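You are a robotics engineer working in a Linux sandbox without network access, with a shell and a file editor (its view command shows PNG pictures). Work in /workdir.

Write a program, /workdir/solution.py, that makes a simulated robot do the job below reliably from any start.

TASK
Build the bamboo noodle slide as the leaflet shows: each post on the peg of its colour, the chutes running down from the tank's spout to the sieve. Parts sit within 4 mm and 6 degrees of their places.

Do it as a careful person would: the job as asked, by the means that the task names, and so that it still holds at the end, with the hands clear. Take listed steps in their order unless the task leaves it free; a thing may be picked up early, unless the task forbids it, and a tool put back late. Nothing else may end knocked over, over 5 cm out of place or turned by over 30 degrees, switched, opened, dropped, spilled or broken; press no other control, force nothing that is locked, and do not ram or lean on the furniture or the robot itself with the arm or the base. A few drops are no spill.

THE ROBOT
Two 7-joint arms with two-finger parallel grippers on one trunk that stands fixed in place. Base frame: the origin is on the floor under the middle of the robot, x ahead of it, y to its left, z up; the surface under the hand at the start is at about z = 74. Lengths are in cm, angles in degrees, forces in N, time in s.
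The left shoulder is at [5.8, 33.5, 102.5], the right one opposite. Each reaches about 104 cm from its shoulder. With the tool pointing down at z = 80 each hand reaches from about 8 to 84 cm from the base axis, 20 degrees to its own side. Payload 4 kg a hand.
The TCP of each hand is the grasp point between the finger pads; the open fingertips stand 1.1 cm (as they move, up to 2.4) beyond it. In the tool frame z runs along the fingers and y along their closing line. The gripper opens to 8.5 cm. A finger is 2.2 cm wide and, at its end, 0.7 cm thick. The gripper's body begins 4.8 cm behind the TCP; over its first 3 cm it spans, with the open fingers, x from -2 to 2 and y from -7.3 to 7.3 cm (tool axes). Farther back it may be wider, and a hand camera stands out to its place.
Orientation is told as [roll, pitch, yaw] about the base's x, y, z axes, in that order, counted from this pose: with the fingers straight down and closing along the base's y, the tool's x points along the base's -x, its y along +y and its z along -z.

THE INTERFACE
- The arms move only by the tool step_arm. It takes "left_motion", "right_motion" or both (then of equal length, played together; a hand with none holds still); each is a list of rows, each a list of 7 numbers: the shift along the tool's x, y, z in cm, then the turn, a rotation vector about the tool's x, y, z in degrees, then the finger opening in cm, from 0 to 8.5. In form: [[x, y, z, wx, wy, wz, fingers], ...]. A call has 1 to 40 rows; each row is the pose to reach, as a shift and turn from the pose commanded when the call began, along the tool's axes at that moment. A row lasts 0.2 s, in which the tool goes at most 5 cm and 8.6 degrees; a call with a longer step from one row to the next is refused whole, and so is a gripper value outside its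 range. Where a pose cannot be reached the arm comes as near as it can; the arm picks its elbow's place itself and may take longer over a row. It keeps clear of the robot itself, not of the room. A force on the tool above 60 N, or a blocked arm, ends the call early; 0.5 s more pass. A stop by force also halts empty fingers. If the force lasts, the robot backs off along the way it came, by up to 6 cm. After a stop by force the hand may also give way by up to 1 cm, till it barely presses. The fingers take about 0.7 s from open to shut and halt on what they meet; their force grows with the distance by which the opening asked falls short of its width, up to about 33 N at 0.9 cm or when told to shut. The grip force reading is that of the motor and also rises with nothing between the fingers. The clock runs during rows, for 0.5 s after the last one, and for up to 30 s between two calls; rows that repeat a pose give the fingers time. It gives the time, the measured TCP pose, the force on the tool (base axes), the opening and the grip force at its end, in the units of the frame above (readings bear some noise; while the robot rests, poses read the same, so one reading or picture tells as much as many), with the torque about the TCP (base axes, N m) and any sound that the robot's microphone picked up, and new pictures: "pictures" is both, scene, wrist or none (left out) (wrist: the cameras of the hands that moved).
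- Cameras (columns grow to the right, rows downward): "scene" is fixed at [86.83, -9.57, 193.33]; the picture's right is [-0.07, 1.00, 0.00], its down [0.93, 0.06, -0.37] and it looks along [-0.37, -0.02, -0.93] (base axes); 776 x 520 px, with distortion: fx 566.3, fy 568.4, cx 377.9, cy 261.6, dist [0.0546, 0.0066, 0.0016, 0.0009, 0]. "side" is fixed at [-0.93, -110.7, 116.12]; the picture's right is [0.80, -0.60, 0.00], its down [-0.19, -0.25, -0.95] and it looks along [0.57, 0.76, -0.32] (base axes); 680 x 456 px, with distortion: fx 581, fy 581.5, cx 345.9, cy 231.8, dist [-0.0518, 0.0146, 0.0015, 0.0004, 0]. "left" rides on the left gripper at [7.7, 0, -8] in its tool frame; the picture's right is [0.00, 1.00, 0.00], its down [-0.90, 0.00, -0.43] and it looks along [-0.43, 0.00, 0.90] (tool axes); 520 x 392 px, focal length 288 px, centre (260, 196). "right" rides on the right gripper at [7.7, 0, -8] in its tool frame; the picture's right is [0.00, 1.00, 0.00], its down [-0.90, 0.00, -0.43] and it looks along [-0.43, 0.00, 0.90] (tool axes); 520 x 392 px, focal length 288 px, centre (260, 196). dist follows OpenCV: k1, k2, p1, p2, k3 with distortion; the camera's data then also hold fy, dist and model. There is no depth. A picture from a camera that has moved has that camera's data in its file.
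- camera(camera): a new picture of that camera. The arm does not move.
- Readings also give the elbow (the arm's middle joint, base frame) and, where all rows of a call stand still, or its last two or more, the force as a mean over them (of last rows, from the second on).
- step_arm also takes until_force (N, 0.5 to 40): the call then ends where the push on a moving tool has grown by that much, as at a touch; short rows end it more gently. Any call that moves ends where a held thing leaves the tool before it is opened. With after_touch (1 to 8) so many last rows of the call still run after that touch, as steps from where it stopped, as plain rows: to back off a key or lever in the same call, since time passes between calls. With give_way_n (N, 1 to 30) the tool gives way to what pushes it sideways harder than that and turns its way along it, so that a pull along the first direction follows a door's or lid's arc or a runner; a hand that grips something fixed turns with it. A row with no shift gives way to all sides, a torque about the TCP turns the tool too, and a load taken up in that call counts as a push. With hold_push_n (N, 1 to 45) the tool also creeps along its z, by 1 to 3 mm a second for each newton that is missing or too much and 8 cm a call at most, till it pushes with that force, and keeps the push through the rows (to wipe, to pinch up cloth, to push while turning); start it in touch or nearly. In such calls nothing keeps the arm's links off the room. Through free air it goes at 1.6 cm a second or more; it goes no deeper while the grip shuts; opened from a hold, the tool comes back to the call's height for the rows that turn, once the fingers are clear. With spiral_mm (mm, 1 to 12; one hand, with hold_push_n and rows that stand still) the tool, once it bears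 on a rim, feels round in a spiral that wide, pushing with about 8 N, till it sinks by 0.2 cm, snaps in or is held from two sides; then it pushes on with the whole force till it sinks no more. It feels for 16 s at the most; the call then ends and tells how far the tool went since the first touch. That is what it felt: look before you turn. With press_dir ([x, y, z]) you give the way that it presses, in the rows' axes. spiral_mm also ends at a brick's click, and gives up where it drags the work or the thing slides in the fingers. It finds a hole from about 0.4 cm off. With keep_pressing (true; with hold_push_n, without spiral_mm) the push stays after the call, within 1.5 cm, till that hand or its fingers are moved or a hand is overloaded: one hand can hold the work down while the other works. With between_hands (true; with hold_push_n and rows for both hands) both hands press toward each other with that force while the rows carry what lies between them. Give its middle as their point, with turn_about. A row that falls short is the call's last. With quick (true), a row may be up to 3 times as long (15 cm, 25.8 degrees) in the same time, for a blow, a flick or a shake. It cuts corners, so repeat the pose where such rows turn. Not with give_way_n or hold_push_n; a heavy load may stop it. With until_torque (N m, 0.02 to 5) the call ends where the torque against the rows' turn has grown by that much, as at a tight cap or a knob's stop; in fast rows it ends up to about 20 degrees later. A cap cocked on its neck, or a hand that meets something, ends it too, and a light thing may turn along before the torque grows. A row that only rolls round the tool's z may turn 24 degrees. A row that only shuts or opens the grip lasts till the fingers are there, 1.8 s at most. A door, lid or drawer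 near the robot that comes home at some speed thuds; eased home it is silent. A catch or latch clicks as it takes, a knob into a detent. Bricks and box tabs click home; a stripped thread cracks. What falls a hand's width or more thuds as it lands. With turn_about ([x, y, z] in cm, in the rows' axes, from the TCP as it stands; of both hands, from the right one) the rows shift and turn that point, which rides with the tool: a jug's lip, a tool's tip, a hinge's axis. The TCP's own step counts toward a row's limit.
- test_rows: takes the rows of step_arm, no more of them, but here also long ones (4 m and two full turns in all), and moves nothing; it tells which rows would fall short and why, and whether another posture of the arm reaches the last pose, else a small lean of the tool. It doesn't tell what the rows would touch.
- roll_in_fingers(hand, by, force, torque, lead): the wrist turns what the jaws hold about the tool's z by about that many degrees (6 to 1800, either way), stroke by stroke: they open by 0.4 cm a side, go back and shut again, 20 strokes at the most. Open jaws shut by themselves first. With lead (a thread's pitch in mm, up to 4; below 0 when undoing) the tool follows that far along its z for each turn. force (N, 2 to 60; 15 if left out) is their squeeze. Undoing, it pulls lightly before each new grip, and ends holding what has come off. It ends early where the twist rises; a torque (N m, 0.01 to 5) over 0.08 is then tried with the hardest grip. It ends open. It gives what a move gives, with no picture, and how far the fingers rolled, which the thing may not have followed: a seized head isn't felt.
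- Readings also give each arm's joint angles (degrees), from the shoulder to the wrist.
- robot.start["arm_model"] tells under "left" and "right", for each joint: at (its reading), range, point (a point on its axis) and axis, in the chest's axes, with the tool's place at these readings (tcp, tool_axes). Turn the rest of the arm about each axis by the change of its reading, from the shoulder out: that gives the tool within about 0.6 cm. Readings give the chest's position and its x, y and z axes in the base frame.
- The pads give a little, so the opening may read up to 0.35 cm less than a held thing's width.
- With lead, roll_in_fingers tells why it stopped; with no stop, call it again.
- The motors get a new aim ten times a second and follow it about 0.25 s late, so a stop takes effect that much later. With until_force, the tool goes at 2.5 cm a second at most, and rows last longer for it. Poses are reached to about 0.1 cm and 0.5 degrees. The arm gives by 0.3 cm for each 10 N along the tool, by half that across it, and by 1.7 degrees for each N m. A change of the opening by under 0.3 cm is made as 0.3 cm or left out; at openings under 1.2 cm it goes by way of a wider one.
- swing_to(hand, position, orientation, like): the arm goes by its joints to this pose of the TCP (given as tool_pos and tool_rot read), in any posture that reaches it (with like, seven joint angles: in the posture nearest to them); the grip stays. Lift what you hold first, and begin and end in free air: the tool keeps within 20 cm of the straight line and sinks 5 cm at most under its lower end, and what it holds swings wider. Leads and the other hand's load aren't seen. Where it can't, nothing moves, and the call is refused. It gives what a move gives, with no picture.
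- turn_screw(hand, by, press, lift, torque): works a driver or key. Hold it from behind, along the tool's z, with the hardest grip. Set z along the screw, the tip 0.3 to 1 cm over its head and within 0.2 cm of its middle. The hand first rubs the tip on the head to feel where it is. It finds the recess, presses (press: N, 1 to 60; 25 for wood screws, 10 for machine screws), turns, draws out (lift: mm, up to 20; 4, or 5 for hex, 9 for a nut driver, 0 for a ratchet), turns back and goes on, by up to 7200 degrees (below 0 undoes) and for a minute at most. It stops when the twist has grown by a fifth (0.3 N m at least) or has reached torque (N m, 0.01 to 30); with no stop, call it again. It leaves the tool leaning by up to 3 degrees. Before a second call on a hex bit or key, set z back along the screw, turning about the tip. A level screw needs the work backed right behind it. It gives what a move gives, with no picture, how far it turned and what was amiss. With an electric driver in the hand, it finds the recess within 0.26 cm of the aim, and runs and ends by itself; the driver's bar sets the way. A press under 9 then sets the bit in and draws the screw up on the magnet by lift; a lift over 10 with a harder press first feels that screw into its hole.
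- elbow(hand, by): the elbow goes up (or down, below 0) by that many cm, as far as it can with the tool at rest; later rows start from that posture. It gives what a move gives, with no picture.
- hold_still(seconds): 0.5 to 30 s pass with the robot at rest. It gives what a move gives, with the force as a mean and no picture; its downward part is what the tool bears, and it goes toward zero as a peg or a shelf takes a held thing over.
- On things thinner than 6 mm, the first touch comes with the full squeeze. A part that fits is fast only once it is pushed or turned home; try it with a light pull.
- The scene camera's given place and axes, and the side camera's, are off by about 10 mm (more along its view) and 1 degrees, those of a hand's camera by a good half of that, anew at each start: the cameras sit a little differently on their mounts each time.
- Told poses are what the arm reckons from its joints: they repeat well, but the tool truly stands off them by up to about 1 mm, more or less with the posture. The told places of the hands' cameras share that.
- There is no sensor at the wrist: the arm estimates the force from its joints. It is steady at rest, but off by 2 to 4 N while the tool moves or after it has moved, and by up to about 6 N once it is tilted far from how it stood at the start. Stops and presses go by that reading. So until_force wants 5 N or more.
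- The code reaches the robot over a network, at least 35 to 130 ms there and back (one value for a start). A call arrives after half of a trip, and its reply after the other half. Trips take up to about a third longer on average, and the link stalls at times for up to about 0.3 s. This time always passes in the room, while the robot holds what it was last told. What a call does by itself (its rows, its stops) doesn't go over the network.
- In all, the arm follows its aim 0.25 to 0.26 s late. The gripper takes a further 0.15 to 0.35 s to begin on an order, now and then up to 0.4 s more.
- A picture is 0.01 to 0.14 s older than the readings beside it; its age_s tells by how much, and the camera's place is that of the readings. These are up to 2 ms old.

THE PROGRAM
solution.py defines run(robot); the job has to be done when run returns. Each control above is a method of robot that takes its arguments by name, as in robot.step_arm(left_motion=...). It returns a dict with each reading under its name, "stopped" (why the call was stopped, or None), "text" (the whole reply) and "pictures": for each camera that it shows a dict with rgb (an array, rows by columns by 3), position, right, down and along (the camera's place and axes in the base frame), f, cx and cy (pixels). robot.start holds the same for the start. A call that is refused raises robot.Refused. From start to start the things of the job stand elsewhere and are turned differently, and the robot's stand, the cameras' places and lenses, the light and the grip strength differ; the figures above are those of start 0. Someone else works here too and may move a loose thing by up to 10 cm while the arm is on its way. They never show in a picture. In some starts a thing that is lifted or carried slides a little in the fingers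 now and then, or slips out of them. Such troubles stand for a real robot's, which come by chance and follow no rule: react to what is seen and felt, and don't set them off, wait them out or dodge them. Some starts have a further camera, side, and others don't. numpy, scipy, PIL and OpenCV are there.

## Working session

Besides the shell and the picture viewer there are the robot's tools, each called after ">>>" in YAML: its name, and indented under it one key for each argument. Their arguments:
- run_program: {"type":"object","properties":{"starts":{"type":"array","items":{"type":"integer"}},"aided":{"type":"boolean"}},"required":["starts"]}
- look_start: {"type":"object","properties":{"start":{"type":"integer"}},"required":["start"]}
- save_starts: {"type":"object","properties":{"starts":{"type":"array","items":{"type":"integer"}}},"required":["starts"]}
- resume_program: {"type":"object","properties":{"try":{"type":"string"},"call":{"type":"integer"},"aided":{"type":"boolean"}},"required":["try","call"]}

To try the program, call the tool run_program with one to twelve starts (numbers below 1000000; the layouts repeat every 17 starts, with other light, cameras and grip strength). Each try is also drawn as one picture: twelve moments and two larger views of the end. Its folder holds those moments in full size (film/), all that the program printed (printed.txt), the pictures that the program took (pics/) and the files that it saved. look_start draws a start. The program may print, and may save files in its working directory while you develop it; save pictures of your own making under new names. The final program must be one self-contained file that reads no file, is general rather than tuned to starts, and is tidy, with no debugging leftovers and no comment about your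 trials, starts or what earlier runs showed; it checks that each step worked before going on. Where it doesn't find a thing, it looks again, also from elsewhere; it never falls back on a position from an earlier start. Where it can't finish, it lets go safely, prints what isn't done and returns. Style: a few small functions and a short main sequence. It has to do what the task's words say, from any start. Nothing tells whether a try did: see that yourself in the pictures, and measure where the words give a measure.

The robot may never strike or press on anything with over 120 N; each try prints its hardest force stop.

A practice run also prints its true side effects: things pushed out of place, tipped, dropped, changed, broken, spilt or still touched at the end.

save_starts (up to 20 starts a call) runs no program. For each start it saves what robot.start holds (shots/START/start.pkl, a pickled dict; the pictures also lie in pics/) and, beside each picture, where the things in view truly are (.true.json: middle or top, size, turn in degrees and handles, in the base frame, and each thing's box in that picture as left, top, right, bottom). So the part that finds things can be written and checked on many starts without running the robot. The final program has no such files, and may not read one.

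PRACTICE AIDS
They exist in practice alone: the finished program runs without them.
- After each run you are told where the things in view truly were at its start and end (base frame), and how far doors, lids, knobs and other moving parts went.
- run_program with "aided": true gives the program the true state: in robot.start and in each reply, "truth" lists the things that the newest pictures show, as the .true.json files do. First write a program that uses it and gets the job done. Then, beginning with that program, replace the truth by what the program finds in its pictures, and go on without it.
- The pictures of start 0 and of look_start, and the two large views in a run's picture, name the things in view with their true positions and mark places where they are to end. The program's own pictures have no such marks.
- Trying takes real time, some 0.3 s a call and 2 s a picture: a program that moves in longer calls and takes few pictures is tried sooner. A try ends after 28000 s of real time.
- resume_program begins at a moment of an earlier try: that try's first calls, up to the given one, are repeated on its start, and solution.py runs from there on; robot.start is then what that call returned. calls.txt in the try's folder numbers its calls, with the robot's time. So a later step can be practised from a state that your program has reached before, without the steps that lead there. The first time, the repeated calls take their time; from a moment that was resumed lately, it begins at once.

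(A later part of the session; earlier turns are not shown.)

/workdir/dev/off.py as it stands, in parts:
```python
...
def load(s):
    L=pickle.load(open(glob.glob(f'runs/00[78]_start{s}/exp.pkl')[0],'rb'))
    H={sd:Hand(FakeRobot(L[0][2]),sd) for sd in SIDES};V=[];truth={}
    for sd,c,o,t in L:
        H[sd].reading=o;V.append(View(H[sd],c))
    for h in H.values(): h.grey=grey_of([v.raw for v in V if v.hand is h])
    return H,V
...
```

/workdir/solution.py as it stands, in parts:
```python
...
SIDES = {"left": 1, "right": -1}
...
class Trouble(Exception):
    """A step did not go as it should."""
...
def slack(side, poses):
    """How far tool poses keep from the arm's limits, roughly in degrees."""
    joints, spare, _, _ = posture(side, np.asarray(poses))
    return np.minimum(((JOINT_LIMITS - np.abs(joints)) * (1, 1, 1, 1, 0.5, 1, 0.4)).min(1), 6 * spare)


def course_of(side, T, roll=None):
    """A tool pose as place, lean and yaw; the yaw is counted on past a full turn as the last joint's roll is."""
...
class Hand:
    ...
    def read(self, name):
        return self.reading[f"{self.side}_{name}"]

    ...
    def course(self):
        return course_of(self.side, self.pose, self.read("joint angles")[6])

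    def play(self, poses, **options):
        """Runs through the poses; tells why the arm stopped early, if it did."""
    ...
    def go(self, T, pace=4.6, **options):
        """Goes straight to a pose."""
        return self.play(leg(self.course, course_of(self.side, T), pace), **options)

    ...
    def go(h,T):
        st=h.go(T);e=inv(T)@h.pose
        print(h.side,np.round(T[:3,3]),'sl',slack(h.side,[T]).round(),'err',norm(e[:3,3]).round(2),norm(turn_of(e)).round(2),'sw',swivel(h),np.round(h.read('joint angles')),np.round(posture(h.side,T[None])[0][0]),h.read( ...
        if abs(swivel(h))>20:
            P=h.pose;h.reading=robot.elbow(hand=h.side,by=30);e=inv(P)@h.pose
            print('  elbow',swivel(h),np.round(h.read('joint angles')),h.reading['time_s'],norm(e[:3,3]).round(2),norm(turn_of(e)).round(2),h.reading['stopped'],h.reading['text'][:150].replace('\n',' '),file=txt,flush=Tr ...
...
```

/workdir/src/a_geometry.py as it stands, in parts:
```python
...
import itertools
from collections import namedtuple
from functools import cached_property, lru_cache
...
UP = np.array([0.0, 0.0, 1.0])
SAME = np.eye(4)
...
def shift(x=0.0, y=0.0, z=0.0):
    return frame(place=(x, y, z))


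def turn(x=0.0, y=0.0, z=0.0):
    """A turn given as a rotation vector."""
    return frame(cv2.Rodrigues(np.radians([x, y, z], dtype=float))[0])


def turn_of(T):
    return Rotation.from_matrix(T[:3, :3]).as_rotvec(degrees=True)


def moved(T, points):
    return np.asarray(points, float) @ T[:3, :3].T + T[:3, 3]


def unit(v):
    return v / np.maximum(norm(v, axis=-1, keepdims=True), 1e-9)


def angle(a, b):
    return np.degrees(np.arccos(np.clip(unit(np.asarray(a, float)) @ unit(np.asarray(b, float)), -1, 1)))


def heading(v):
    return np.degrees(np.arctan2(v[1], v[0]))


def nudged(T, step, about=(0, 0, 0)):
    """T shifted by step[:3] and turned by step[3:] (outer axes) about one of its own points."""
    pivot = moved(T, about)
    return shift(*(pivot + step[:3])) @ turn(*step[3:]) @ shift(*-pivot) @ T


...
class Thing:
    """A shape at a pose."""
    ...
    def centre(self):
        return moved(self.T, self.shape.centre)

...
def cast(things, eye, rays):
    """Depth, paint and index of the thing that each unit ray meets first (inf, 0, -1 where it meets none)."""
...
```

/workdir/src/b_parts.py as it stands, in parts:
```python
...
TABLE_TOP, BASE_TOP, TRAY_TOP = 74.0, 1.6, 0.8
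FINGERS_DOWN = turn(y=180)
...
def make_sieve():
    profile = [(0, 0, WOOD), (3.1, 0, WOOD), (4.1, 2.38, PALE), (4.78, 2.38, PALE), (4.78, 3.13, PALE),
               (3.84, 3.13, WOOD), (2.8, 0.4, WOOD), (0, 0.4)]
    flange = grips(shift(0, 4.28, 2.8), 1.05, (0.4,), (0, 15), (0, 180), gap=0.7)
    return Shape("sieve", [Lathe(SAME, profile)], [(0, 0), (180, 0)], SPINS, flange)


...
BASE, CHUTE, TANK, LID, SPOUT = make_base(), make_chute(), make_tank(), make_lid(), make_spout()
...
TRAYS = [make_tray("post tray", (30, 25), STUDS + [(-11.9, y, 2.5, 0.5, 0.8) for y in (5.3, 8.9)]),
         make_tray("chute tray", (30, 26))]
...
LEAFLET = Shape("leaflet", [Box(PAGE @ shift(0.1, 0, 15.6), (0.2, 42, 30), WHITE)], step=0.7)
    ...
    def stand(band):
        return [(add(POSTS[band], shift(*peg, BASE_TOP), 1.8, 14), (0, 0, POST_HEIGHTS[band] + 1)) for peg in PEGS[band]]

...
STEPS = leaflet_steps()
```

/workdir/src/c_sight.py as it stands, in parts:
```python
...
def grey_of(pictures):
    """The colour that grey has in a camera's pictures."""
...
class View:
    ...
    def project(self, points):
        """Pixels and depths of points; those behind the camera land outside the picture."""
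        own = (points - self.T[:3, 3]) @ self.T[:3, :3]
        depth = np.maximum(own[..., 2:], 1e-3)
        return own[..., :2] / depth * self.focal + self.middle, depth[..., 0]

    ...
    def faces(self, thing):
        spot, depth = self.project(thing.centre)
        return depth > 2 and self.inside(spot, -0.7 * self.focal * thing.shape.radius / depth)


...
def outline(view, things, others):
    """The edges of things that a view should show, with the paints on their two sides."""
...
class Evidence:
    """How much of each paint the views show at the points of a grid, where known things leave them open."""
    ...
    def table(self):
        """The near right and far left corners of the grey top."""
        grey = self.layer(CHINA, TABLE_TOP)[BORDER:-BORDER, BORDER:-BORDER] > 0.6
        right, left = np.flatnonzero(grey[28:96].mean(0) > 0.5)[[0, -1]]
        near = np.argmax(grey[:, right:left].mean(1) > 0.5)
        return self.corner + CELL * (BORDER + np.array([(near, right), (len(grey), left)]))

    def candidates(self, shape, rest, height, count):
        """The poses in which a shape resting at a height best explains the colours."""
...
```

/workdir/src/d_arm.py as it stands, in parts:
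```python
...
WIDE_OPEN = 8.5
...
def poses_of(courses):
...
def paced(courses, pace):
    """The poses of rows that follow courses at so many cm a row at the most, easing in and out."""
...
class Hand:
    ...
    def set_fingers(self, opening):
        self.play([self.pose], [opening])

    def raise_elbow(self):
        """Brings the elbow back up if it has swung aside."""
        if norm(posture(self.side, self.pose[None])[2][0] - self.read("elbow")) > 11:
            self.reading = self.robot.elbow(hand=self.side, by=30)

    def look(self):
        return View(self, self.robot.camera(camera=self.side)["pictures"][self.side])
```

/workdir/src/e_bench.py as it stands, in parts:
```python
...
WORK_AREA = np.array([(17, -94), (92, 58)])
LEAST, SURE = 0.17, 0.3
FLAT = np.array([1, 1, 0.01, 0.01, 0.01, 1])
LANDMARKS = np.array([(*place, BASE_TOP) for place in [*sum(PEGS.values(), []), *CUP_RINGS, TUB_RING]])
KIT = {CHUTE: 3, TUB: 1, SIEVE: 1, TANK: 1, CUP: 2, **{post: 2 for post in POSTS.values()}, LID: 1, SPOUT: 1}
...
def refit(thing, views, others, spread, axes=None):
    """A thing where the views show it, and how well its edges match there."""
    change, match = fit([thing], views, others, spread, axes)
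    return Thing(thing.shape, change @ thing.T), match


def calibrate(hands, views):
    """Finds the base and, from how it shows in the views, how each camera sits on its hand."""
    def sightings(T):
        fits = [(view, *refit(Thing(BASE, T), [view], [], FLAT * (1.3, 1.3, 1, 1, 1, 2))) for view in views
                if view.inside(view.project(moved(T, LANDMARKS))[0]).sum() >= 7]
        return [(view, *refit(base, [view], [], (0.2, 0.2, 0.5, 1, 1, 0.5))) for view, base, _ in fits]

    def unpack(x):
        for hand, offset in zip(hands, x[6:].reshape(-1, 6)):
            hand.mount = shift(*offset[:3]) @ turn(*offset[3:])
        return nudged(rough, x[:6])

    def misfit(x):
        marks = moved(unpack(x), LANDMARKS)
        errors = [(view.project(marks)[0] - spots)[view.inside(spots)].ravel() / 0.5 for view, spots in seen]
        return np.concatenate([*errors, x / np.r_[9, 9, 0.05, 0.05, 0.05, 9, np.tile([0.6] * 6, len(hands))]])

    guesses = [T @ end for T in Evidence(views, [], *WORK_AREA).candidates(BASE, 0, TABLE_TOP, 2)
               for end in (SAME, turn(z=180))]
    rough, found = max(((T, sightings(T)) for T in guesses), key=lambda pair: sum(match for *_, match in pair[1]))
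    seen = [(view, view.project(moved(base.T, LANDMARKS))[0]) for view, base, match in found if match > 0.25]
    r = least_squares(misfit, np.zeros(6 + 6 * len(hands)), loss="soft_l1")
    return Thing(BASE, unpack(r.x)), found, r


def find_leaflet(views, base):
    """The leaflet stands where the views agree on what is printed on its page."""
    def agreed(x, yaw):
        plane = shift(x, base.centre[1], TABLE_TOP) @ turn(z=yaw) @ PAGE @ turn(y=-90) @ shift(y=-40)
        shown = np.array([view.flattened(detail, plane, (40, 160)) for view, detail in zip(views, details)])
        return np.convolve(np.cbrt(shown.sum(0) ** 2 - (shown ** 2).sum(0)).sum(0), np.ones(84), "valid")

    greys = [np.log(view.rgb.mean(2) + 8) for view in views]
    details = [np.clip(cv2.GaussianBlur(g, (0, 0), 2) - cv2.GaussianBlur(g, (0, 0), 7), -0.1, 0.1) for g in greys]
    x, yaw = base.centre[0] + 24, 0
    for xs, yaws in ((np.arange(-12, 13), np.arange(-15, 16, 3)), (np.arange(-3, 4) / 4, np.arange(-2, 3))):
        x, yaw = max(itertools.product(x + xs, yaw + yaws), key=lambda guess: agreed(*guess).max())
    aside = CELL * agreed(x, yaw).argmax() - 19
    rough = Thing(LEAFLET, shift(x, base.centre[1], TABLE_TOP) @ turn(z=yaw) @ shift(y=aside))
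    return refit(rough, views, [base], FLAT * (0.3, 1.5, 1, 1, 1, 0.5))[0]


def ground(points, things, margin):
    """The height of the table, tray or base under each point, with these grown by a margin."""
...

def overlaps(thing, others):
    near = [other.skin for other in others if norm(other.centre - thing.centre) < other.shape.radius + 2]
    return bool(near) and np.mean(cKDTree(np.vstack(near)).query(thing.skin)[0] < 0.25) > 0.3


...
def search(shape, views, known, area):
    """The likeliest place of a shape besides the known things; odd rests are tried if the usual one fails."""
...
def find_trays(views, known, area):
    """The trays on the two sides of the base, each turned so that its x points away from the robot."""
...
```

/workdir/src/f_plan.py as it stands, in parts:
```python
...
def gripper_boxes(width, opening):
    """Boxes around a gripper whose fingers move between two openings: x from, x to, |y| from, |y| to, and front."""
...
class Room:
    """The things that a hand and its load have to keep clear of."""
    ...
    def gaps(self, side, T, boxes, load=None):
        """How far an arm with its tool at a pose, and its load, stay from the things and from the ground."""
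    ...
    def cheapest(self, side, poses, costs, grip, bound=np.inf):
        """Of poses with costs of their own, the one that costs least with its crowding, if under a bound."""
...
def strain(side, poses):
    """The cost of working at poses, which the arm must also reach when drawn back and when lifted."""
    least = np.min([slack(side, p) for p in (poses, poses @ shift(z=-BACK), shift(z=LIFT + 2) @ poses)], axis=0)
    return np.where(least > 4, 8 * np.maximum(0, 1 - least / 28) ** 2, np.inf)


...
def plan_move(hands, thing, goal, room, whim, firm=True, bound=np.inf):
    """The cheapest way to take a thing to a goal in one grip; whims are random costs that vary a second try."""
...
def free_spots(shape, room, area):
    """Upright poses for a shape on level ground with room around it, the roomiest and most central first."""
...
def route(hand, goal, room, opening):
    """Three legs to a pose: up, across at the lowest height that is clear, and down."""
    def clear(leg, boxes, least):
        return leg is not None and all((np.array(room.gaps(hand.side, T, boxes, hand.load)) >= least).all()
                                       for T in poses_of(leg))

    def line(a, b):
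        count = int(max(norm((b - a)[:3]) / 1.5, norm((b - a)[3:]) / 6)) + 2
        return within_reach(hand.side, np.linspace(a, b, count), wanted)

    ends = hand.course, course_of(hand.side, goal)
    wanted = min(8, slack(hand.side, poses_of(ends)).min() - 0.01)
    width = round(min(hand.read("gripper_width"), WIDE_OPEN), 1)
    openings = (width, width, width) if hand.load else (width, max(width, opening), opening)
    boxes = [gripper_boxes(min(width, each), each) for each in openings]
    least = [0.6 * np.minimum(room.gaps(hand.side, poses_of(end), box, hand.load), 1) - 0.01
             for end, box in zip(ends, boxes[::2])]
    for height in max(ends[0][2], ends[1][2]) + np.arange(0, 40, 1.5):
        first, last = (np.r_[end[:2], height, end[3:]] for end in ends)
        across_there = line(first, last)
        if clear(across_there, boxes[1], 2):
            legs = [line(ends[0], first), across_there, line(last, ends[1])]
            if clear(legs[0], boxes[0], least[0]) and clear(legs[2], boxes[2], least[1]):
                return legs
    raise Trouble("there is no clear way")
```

```bash
cd /workdir && df -h . | tail -1 && sed -i 's/flange = grips(shift(0, 4.28, 2.8), 1.05, (0.4,), (0, 15), (0, 180), gap=0.7)/flange = grips(shift(0, 4.28, 2.8), 1.05, (0.17,), (0, 15), (0, 180), gap=0.7)/' src/b_parts.py && python - <<'E'
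p='/workdir/src/e_bench.py';s=open(p).read()
a=s.index("def calibrate");b=s.index("def find_leaflet")
s=s[:a]+'''def sightings(T, views):
    """The base as each view that covers it would place it, starting from a pose, and how well it matches."""
    fits = [(view, refit(Thing(BASE, T), [view], [], FLAT * (1.3, 1.3, 1, 1, 1, 2))[0]) for view in views
            if view.inside(view.project(moved(T, LANDMARKS))[0]).sum() >= 7]
    return [(view, *refit(base, [view], [], (0.2, 0.2, 0.5, 1, 1, 0.5))) for view, base in fits]


def find_base(views):
    guesses = [T @ end for T in Evidence(views, [], *WORK_AREA).candidates(BASE, 0, TABLE_TOP, 2)
               for end in (SAME, turn(z=180))]
    return Thing(BASE, max(guesses, key=lambda T: sum(match for *_, match in sightings(T, views))))


def calibrate(hands, views, rough):
    """Works out, from how the base shows in the views, where it is and how each camera sits on its hand."""
    def unpack(x):
        for hand, offset in zip(hands, x[6:].reshape(-1, 6)):
            hand.mount = shift(*offset[:3]) @ turn(*offset[3:])
        return nudged(rough.T, x[:6])

    def misfit(x):
        marks = moved(unpack(x), LANDMARKS)
        errors = [(view.project(marks)[0] - spots)[view.inside(spots)].ravel() / 0.5 for view, spots in seen]
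        return np.concatenate([*errors, x / np.r_[9, 9, 0.05, 0.05, 0.05, 9, np.tile([0.6] * 6, len(hands))]])

    seen = [(view, view.project(moved(base.T, LANDMARKS))[0])
            for view, base, match in sightings(rough.T, views) if match > 0.25]
    if any(sum(view.hand is hand for view, _ in seen) < 2 for hand in hands):
        raise Trouble("the base does not show well enough")
    return Thing(BASE, unpack(least_squares(misfit, np.zeros(6 + 6 * len(hands)), loss="soft_l1").x))


'''+s[b:]
s=s.replace('''def overlaps(''','''def settled(thing, others):
    """A thing put exactly on the ground, and exactly level, where it nearly is so."""
    T = thing.T
    for rest in thing.shape.rests:
        up = T[:3, :3] @ rest[2, :3] if thing.shape is not SPOUT else unit(UP - T[:3, 2] * T[2, 2])
        if angle(up, UP) < 2.5:
            T = nudged(T, np.r_[0, 0, 0, unit(np.cross(up, UP)) * angle(up, UP)], thing.shape.centre)
    skin = moved(T, thing.shape.skin)
    sunk = np.max(ground(skin, others, -0.3) - skin[:, 2])
    return Thing(thing.shape, shift(z=sunk) @ T if abs(sunk) < 0.45 else T)


def overlaps(''')
open(p,'w').write(s)
E
cat > src/g_task.py <<'E'


# ---------------------------------------------------------------- moving about and looking

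CRUISE = 108
SURVEY = {"right": [(48, -5, -90), (62, -25, -90), (40, -42, -90), (55, -54, -90), (42, -74, 90), (62, -52, 90),
                    (44, -34, 90)],
          "left": [(62, 24, 90), (42, 12, 90), (55, -5, 90), (44, 4, -90), (60, 20, -90), (42, 36, -90)]}


class Bench:
    """The hands, and what is known to stand where."""

    def __init__(self, robot):
        self.hands = [Hand(robot, side) for side in SURVEY]
        self.base, self.area, self.fixtures, self.loose, self.built = None, WORK_AREA, [], [], {}
        self.last_seen, self.random = None, np.random.default_rng(0)

    def things(self, *without):
        return [thing for thing in (self.base, *self.fixtures, *self.built.values(), *self.loose) if thing not in without]

    def missing(self):
        held = [hand.load for hand in self.hands if hand.load]
        return list((Counter(KIT) - Counter(thing.shape for thing in self.things() + held)).elements())

    def forget(self, thing):
        self.loose, self.last_seen = [other for other in self.loose if other is not thing], thing.centre

    def goal(self, step):
        """Where a step's part belongs, given where the parts that carry it really stand."""
        goal = self.base.T @ step.T
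        if not step.anchors:
            return goal
        meant = np.array([moved(self.base.T @ STEPS[k].T, point) for k, point in step.anchors])
        found = np.array([moved(self.built[k].T, point) for k, point in step.anchors])
        yaw = heading(found[-1] - found[0]) - heading(meant[-1] - meant[0])
        return shift(*found.mean(0)[:2]) @ turn(z=yaw) @ shift(*-meant.mean(0)[:2]) @ goal


def viewpoint(place, yaw, off):
    """The tool pose that has the camera at a place, looking so many degrees off straight down."""
    return shift(*place) @ turn(z=yaw) @ turn(y=25.6 - off) @ FINGERS_DOWN @ shift(-7.7, 0, 8)


def fly(hand, goal):
    """Goes straight to a pose, high above everything."""
    if hand.play(paced([hand.course, course_of(hand.side, goal)], 4.6)):
        raise Trouble(f"the {hand.side} arm was stopped")
    hand.raise_elbow()


def travel(bench, hand, goal, opening=WIDE_OPEN):
    """Goes to a pose, clear of everything known, and sets an empty hand's opening on the way."""
    opening = hand.opening if hand.load else opening
    up, *onward = (paced(leg, pace) for leg, pace in zip(route(hand, goal, Room(bench.things()), opening), (3.5, 4.6, 3)))
    openings = [hand.opening] * len(up) + [opening] * sum(map(len, onward))
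    stop = hand.play(np.vstack([up, *onward]), openings)
    note("travel", hand.side, goal[:3, 3], len(openings), stop, gap(hand.pose, goal), hand.read("joint angles"))  # DEV
    if stop or norm(hand.pose[:3, 3] - goal[:3, 3]) > 0.8:
        raise Trouble(f"the {hand.side} arm did not arrive")
    hand.raise_elbow()


def park(bench, hand):
    """Takes a hand out of the way, high at its own side."""
    goal = poses_of([42, 62 * SIDES[hand.side], CRUISE, 0, 0, 180])
    if norm(hand.pose[:3, 3] - goal[:3, 3]) > 2:
        if bench.base is None:
            fly(hand, shift(z=CRUISE - hand.pose[2, 3]) @ hand.pose)
            fly(hand, goal)
        else:
            travel(bench, hand, goal)


def make_way(bench, hand):
    for other in bench.hands:
        if other is not hand:
            park(bench, other)


def sweep(bench):
    """Views of the whole table."""
    views = []
    for hand in bench.hands:
        make_way(bench, hand)
        for number, (x, y, yaw) in enumerate(SURVEY[hand.side]):
            goal = viewpoint((x, y, CRUISE + 9), yaw, 12)
            if bench.base is None:
                fly(hand, shift(z=max(0, CRUISE - 2 - hand.pose[2, 3])) @ hand.pose) if number == 0 else None
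                fly(hand, goal)
            else:
                travel(bench, hand, goal)
            views.append(hand.look())
    return views


def vantage_points(hand, target, room, height):
    """The poses from which a hand's camera can look down on a point from a height above it."""
    poses = np.array([viewpoint(target + height * (UP + np.tan(np.radians(off)) * turn(z=yaw)[:3, 0] * -1), yaw, off)
                      for off in (22, 38) for yaw in range(0, 360, 20)])
    poses = poses[slack(hand.side, poses) > 12]
    return [T for T in poses if min(room.gaps(hand.side, T, gripper_boxes(0, WIDE_OPEN))) > 3]


def look_around(bench, target, count, hands, height=29):
    """Views of a point from sides far apart, by whichever of the hands has most choice."""
    room = Room(bench.things())
    hand, poses = max(((hand, vantage_points(hand, target, room, height)) for hand in hands), key=lambda pair: len(pair[1]))
    chosen, views = poses[:0], []
    for _ in range(min(count, len(poses))):
        chosen.append(max(poses, key=lambda T: min([angle(T[:3, 0], C[:3, 0]) for C in chosen], default=0)
                          + 40 * bench.random.random()))
    make_way(bench, hand)
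    for T in sorted(chosen, key=lambda T: abs(course_of(hand.side, T)[5] - hand.course[5])):
        travel(bench, hand, T)
        views.append(hand.look())
    return views


def find_missing(bench, views, area, least):
    for shape in bench.missing():
        score, thing = search(shape, views, bench.things(), area)
        note("search", round(score, 2), desc(thing))  # DEV
        if score > least:
            bench.loose.append(settled(thing, bench.things()))


def recheck(bench, views):
    """Forgets the loose things that the views should show but don't."""
    for thing in list(bench.loose):
        others = bench.things(thing)
        if sum(len(outline(view, [thing], others).points) for view in views if view.faces(thing)) > 40:
            match = refit(thing, views, others, (0.2, 0.2, 0.15, 2, 2, 2))[1]
            if match < GONE:
                note("gone", round(match, 2), desc(thing))  # DEV
                bench.forget(thing)


def survey(bench):
    """Finds the base, calibrates the cameras on it and finds everything else."""
    views = sweep(bench)
    for hand in bench.hands:
        hand.grey = grey_of([view.raw for view in views if view.hand is hand])
    bench.base = find_base(views)
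    bench.fixtures = [find_leaflet(views, bench.base)]
    for hand in bench.hands[::-1]:
        views += look_around(bench, bench.base.centre, 2, [hand])
    bench.base = calibrate(bench.hands, views, bench.base)
    bench.fixtures = [find_leaflet(views, bench.base)]
    bench.area = Evidence(views, [bench.base], *WORK_AREA).table()
    bench.fixtures += find_trays(views, bench.things(), bench.area)
    note("base", desc(bench.base), bench.area.ravel(), *map(desc, bench.fixtures))  # DEV
    find_missing(bench, views, bench.area, LEAST)


def look_for_missing(bench):
    """Looks for what is missing, first near where it was last seen and then all over the table."""
    if bench.missing() and bench.last_seen is not None:
        low, high = bench.area
        middle = np.clip(bench.last_seen[:2], low + 3, high - 3)
        views = look_around(bench, np.r_[middle, TABLE_TOP + 2], 3, bench.hands)
        recheck(bench, views)
        find_missing(bench, views, np.clip([middle - 20, middle + 20], low, high), SURE)
    if bench.missing():
        views = sweep(bench)
        recheck(bench, views)
        find_missing(bench, views, bench.area, LEAST)
    bench.last_seen = None


# ---------------------------------------------------------------- handling

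def measure(bench, thing, view, spread):
    """Corrects a resting thing's pose from a close view; tells the change and how well it matches."""
    others = bench.things(thing)
    fitted, match = refit(thing, [view], others, spread)
    before, thing.T = thing.T, settled(fitted, others).T if thing in bench.loose else fitted.T
    snap("measure", view, [thing], others, round(match, 2), gap(before, thing.T))  # DEV
    return thing.T @ inv(before), match


def pick(bench, plan):
    """Takes hold of a loose thing, after a last look at it, and lifts it."""
    hand, thing, grip = plan.hand, plan.thing, plan.grip
    make_way(bench, hand)
    travel(bench, hand, plan.pick @ shift(z=-BACK), grip.opening)
    view = hand.look()
    change, match = measure(bench, thing, view, (0.3, 0.3, 0.1, 1.5, 1.5, 2))
    if match < THERE:
        bench.forget(thing)
    recheck(bench, [view])
    if bench.last_seen is not None or norm(moved(change, plan.pick[:3, 3]) - plan.pick[:3, 3]) > 0.8:
        raise Trouble("things have moved")
    grasp = change @ plan.pick
    stop = hand.play(np.vstack([grasp[None] @ shift(z=z) for z in np.linspace(-BACK, 0, 10)]), until_force=8)
    if not stop:
        hand.set_fingers(max(grip.width - 1.2, 0))
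    note("grasp", stop, hand.read("gripper_width"), grip.width, hand.read("grip_force"), hand.read("contact_force"), gap(hand.pose, grasp))  # DEV
    bench.forget(thing)
    hand.grip = grip
    if stop or abs(hand.read("gripper_width") - grip.width + 0.05) > 0.45:
        let_go(hand)
        raise Trouble(f"the fingers missed the {thing.shape.name}")
    hand.load, bench.last_seen = Thing(thing.shape, inv(hand.pose) @ thing.T), None
    if hand.go(shift(z=LIFT) @ hand.pose, 1.5):
        raise Trouble(f"the {thing.shape.name} did not lift")


def let_go(hand):
    """Opens the fingers a little and draws them back."""
    hand.set_fingers(hand.grip.opening)
    hand.load = None
    hand.go(hand.pose @ shift(z=-BACK), 1.2)


def holds(hand):
    return abs(hand.read("gripper_width") - hand.grip.width + 0.05) < 0.5


def measure_load(bench, hand, view):
    """Corrects how the load lies in the fingers, in which it may have slid or swivelled."""
    thing, match = refit(hand.carried, [view], bench.things(), (0.3, 0.08, 0.4, 2, 5, 2), hand.pose)
    snap("load", view, [thing], bench.things(), round(match, 2), gap(hand.pose, thing.T @ inv(hand.load.T)))  # DEV
    if match < THERE or not holds(hand):
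        raise Trouble(f"the {thing.shape.name} is not in the fingers as it should be")
    hand.load.T = inv(hand.pose) @ thing.T


def measure_site(bench, step, view):
    """Corrects the base with all that is built on it, and then each part that is to carry the step's part."""
    site = [bench.base, *bench.built.values()]
    others = bench.things(*site) + [view.hand.carried]
    change, match = fit(site, [view], others, (0.2, 0.2, 0.03, 0.05, 0.05, 0.3), shift(*bench.goal(step)[:3, 3]))
    snap("site", view, [Thing(t.shape, change @ t.T) for t in site], others, round(match, 2), gap(shift(*bench.goal(step)[:3, 3]), change @ shift(*bench.goal(step)[:3, 3])))  # DEV
    if match < THERE:
        raise Trouble("the base is not where it was")
    for thing in site:
        thing.T = change @ thing.T
    for thing in {bench.built[k] for k, _ in step.anchors}:
        before = thing.T  # DEV
        fitted, match = refit(thing, [view], bench.things(thing) + others[-1:], (0.1, 0.1, 0.02, 0.6, 0.6, 1), thing.T)
        thing.T = fitted.T if match > THERE else thing.T
        snap("support", view, [fitted], bench.things(thing) + others[-1:], round(match, 2), gap(before, thing.T))  # DEV


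def placement(bench, hand, goal):
    """The tool pose that has the load at a goal, with little turning from where the tool is."""
    poses = goal @ hand.load.shape.spins @ inv(hand.load.T)
    turning = np.array([abs(course_of(hand.side, T)[5] - hand.course[5]) for T in poses]) / 300
    pose = Room(bench.things()).cheapest(hand.side, poses, strain(hand.side, poses) + turning, hand.grip)[1]
    if pose is None:
        raise Trouble(f"the {hand.load.shape.name} cannot be placed in this grip")
    return pose


def peek(bench, hand, step, above):
    """A pose at or beside the one given, from which the load doesn't hide the parts that are to carry it."""
    def shown(T):
        eye, marks = moved(T, (7.7, 0, -8)), np.array([moved(bench.built[k].T, point) for k, point in step.anchors])
        marks = np.vstack([marks + offset for offset in itertools.product((-1.2, 1.2), (-1.2, 1.2), (0.3,))])
        blockers = [Thing(hand.load.shape, T @ hand.load.T), Thing(gripper_of(hand.grip.width), T)]
        ahead = moved(inv(T), marks) - (7.7, 0, -8)
        inside = (np.abs(np.degrees(np.arctan2(-ahead[:, 0], ahead[:, 2])) - 25.6) < 32)
        return np.mean(inside & (cast(blockers, eye, unit(marks - eye))[0] > norm(marks - eye, axis=1)))

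    if not step.anchors:
        return above
    room, boxes = Room(bench.things()), gripper_boxes(hand.grip.width, hand.grip.width)
    poses = [shift(*turn(z=yaw)[:3, 0] * far) @ above for far in (2.5, 4.5) for yaw in range(0, 360, 30)]
    poses = [T for T in poses if slack(hand.side, T) > 6 and min(room.gaps(hand.side, T, boxes, hand.load)) > 1.3]
    return max([above, *poses], key=lambda T: shown(T) - 0.03 * norm(T[:3, 3] - above[:3, 3]))


def push_home(hand, place, way, step):
    """Pushes the load in along a way, feeling for the fit if it catches; tells whether it went all the way."""
    def short():
        return (place[:3, 3] - hand.pose[:3, 3]) @ way

    stop = hand.go(shift(*0.5 * way) @ place, 0.4, until_force=6)
    note("touch", stop, round(short(), 2), hand.read("contact_force"), gap(place, hand.pose))  # DEV
    if step.force > 6 or short() > 0.2:
        feel = {"spiral_mm": 4} if short() > 0.3 else {}
        stop = hand.play([hand.pose] * 4, hold_push_n=step.force, press_dir=(way @ hand.pose[:3, :3]).tolist(), **feel)
        note("press", stop, round(short(), 2), hand.read("contact_force"), gap(place, hand.pose), hand.reading["text"][:330])  # DEV
    return short() < 0.25


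def mount(bench, hand, index):
    """Carries the load to its place, pushes it home, lets go and checks that it sits there."""
    step = STEPS[index]
    way = bench.base.T[:3, :3] @ step.way
    hover = shift(*-way * (step.depth + 0.8))
    travel(bench, hand, peek(bench, hand, step, shift(z=1.5) @ hover @ placement(bench, hand, bench.goal(step))))
    view = hand.look()
    measure_load(bench, hand, view)
    measure_site(bench, step, view)
    poses = bench.goal(step) @ step.shape.spins @ inv(hand.load.T)
    place = min(poses, key=lambda T: norm(turn_of(inv(hand.pose) @ T)))
    hand.go(shift(z=0.7) @ hover @ place)
    if abs(way[2]) < 0.5:
        hand.go(hover @ place)
    if not push_home(hand, place, way, step):
        hand.go(hover @ place, 1.0)
        raise Trouble(f"the {step.shape.name} did not go home")
    thing = bench.built[index] = Thing(step.shape, place @ hand.load.T)
    let_go(hand)
    change, match = measure(bench, thing, hand.look(), (0.15, 0.15, 0.1, 1, 1, 1.5))
    if match < THERE:
        bench.forget(bench.built.pop(index))
        raise Trouble(f"the {step.shape.name} did not stay in its place")


def set_down(bench, hand, spot):
    """Stands the load on a free spot."""
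    travel(bench, hand, shift(z=2.5) @ placement(bench, hand, spot))
    measure_load(bench, hand, hand.look())
    place = min(spot @ hand.load.shape.spins @ inv(hand.load.T), key=lambda T: norm(turn_of(inv(hand.pose) @ T)))
    hand.go(shift(z=1) @ place)
    hand.go(shift(z=-0.8) @ place, 0.4, until_force=6)
    bench.loose.append(settled(hand.carried, bench.things()))
    let_go(hand)


# ---------------------------------------------------------------- the job

def plan_detour(bench, thing, goal, whim):
    """A move to a free spot from which the thing can go on to its goal, if it has one."""
    room, best = Room(bench.things(thing)), (NO_PLAN, None)
    spots = [T for T in free_spots(thing.shape, Room(bench.things()), bench.area)]
    for spot in spots[:120:5]:
        first = plan_move(bench.hands, thing, spot, room, whim, firm=False, bound=best[0].cost)
        if first.hand and goal is not None:
            onward = plan_move(bench.hands, Thing(thing.shape, spot), goal, room, whim, bound=best[0].cost - first.cost)
            first = first._replace(cost=first.cost + onward.cost)
        if first.cost < best[0].cost:
            best = first._replace(cost=first.cost - 1), spot
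    return best


def next_move(bench, step, whim):
    """What to move next for a step, and the spot to set it down on if it can't go straight to its place."""
    goal, things = bench.goal(step), [thing for thing in bench.loose if thing.shape is step.shape]
    if not things:
        raise Trouble(f"no {step.shape.name} is to be seen")
    plan = min((plan_move(bench.hands, thing, goal, Room(bench.things(thing)), whim) for thing in things),
               key=lambda plan: plan.cost)
    if plan.hand:
        return plan, None
    plan, spot = min((plan_detour(bench, thing, goal, whim) for thing in things), key=lambda pair: pair[0].cost)
    if plan.hand:
        return plan, spot
    places = [thing.centre for thing in things] + [goal[:3, 3]]
    neighbours = sorted((thing for thing in bench.loose if thing not in things),
                        key=lambda thing: cKDTree(thing.skin).query(places)[0].min())
    for thing in neighbours[:3]:
        plan, spot = plan_detour(bench, thing, None, whim)
        if plan.hand:
            return plan, spot
    raise Trouble(f"the {step.shape.name} cannot be reached")


def recover(bench):
    """After trouble: notes a load that is gone as missing."""
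    for hand in bench.hands:
        if hand.load and not holds(hand):
            bench.forget(hand.carried)
            hand.load = None


def build(bench, index):
    """Does one step of the leaflet, trying again in other ways when something goes wrong."""
    step = STEPS[index]
    for attempt in range(6):
        try:
            hand = next((hand for hand in bench.hands if hand.load), None)
            if hand is None:
                look_for_missing(bench)
                plan, spot = next_move(bench, step, lambda count: bench.random.uniform(0, attempt, count))
                note("plan", index, plan.hand.side, round(plan.cost, 1), desc(plan.thing), course_of(plan.hand.side, plan.pick), course_of(plan.hand.side, plan.place), spot is not None)  # DEV
                hand = plan.hand
                pick(bench, plan)
                if spot is not None:
                    set_down(bench, hand, spot)
                    continue
            return mount(bench, hand, index)
        except Trouble as trouble:
            note("TROUBLE", index, trouble)  # DEV
            reason = trouble
            recover(bench)
    raise Trouble(f"{step.shape.name}: {reason}")


def run(robot):
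    bench = Bench(robot)
    survey(bench)
    for index in range(len(STEPS)):
        build(bench, index)
    for hand in bench.hands:
        park(bench, hand)
E
sed -i 's/^from collections import namedtuple/from collections import Counter, namedtuple/' src/a_geometry.py
sed -i 's/^LEAST, SURE = 0.17, 0.3/LEAST, SURE = 0.17, 0.3  # scores of a search\nGONE, THERE = 0.14, 0.25  # shares of matching edges/' src/e_bench.py
cat > dev/tail.py <<'E'


import pickle, time, traceback, os
np.set_printoptions(precision=2, suppress=True, linewidth=250)
LOG = dict(f=None, n=0, t=0, calls=0, truth=None, snaps=[])
SH = {x.name: x for x in [BASE, LEAFLET, *KIT, *TRAYS]}
def note(*a):
    if LOG['f'] is None: LOG['f'] = open('log.txt', 'w')
    a = [np.round(np.array(x, float), 2) if isinstance(x, (list, np.ndarray)) else x for x in a]
    print(f"[{LOG['calls']} {LOG['t']:.0f}s]", *[str(x).replace('\n', ' ') for x in a], file=LOG['f'], flush=True)
    if a[0] == 'TROUBLE': print(LOG['calls'], *a[1:])
def desc(t):
    return f'{t.shape.name} {t.centre.round(2)} yaw {heading(t.T[:3,0]):.1f} tilt {angle(t.T[:3,2],UP):.1f}'
def gap(A, B):
    return np.r_[B[:3, 3] - A[:3, 3], turn_of(B @ inv(A))].round(2)
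def truth_near(t):
    tr = LOG['truth']; tr = tr['things'] if isinstance(tr, dict) else tr
    if not tr: return ''
    b = min(tr, key=lambda x: norm(np.array(x['centre']) - t.centre))
    return f"true {b['centre']} {b['yaw']} {b['tilt']}" if norm(np.array(b['centre']) - t.centre) < 3 else ''
def snap(name, v, things, others, *a):
    LOG['n'] += 1
    note(name, f"#{LOG['n']}", *a, desc(things[0]), truth_near(things[0]))
    LOG['snaps'].append(dict(n=LOG['n'], name=name, png=cv2.imencode('.png', v.raw)[1] if not LOG['snaps'] or LOG.get('v') is not v else None, told=v.told, mount=v.hand.mount, grey=v.hand.grey,
        side=v.hand.side, pose=v.gripper.T, width=v.hand.read('gripper_width'), things=[(t.shape.name, t.T) for t in things], others=[(t.shape.name, t.T) for t in others], truth=LOG['truth']))
    LOG['v'] = v
class Proxy:
    def __init__(s, r): s.r = r; s.start = r.start; s.Refused = r.Refused; s.f = open('replies.txt', 'w')
    def __getattr__(s, name):
        def call(**k):
            LOG['calls'] += 1
            o = getattr(s.r, name)(**k)
            LOG['t'] = o.get('time_s', LOG['t'])
            if name == 'camera': LOG['truth'] = o.get('truth')
            print(LOG['calls'], name, {a: (len(b), np.round(b[-1], 2).tolist()) if a.endswith('motion') else b for a, b in k.items()}, o['text'].replace('\n', ' | ')[:1500] if name != 'camera' else '', file=s.f, flush=True)
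            if LOG['calls'] > MAXCALLS: raise SystemExit
            return o
        return call
MAXCALLS = 900
real_run = run
def run(robot):
    t = time.process_time()
    try: real_run(Proxy(robot))
    except BaseException: note('CRASH', traceback.format_exc()); print(traceback.format_exc()[-600:])
    note('cpu', time.process_time() - t)
    pickle.dump(LOG['snaps'], open('snaps.pkl', 'wb'))
E
cat > dev/mk.sh <<'E'
cd /workdir; if [ "$1" = final ]; then cat src/*.py | grep -v '# DEV$' > solution.py; else cat src/*.py dev/tail.py > solution.py; fi; python -c "import solution"; wc -l solution.py
E
sh dev/mk.sh
```

```text
/dev/vda        252G  2.1G   80G   3% /
1567 solution.py
```

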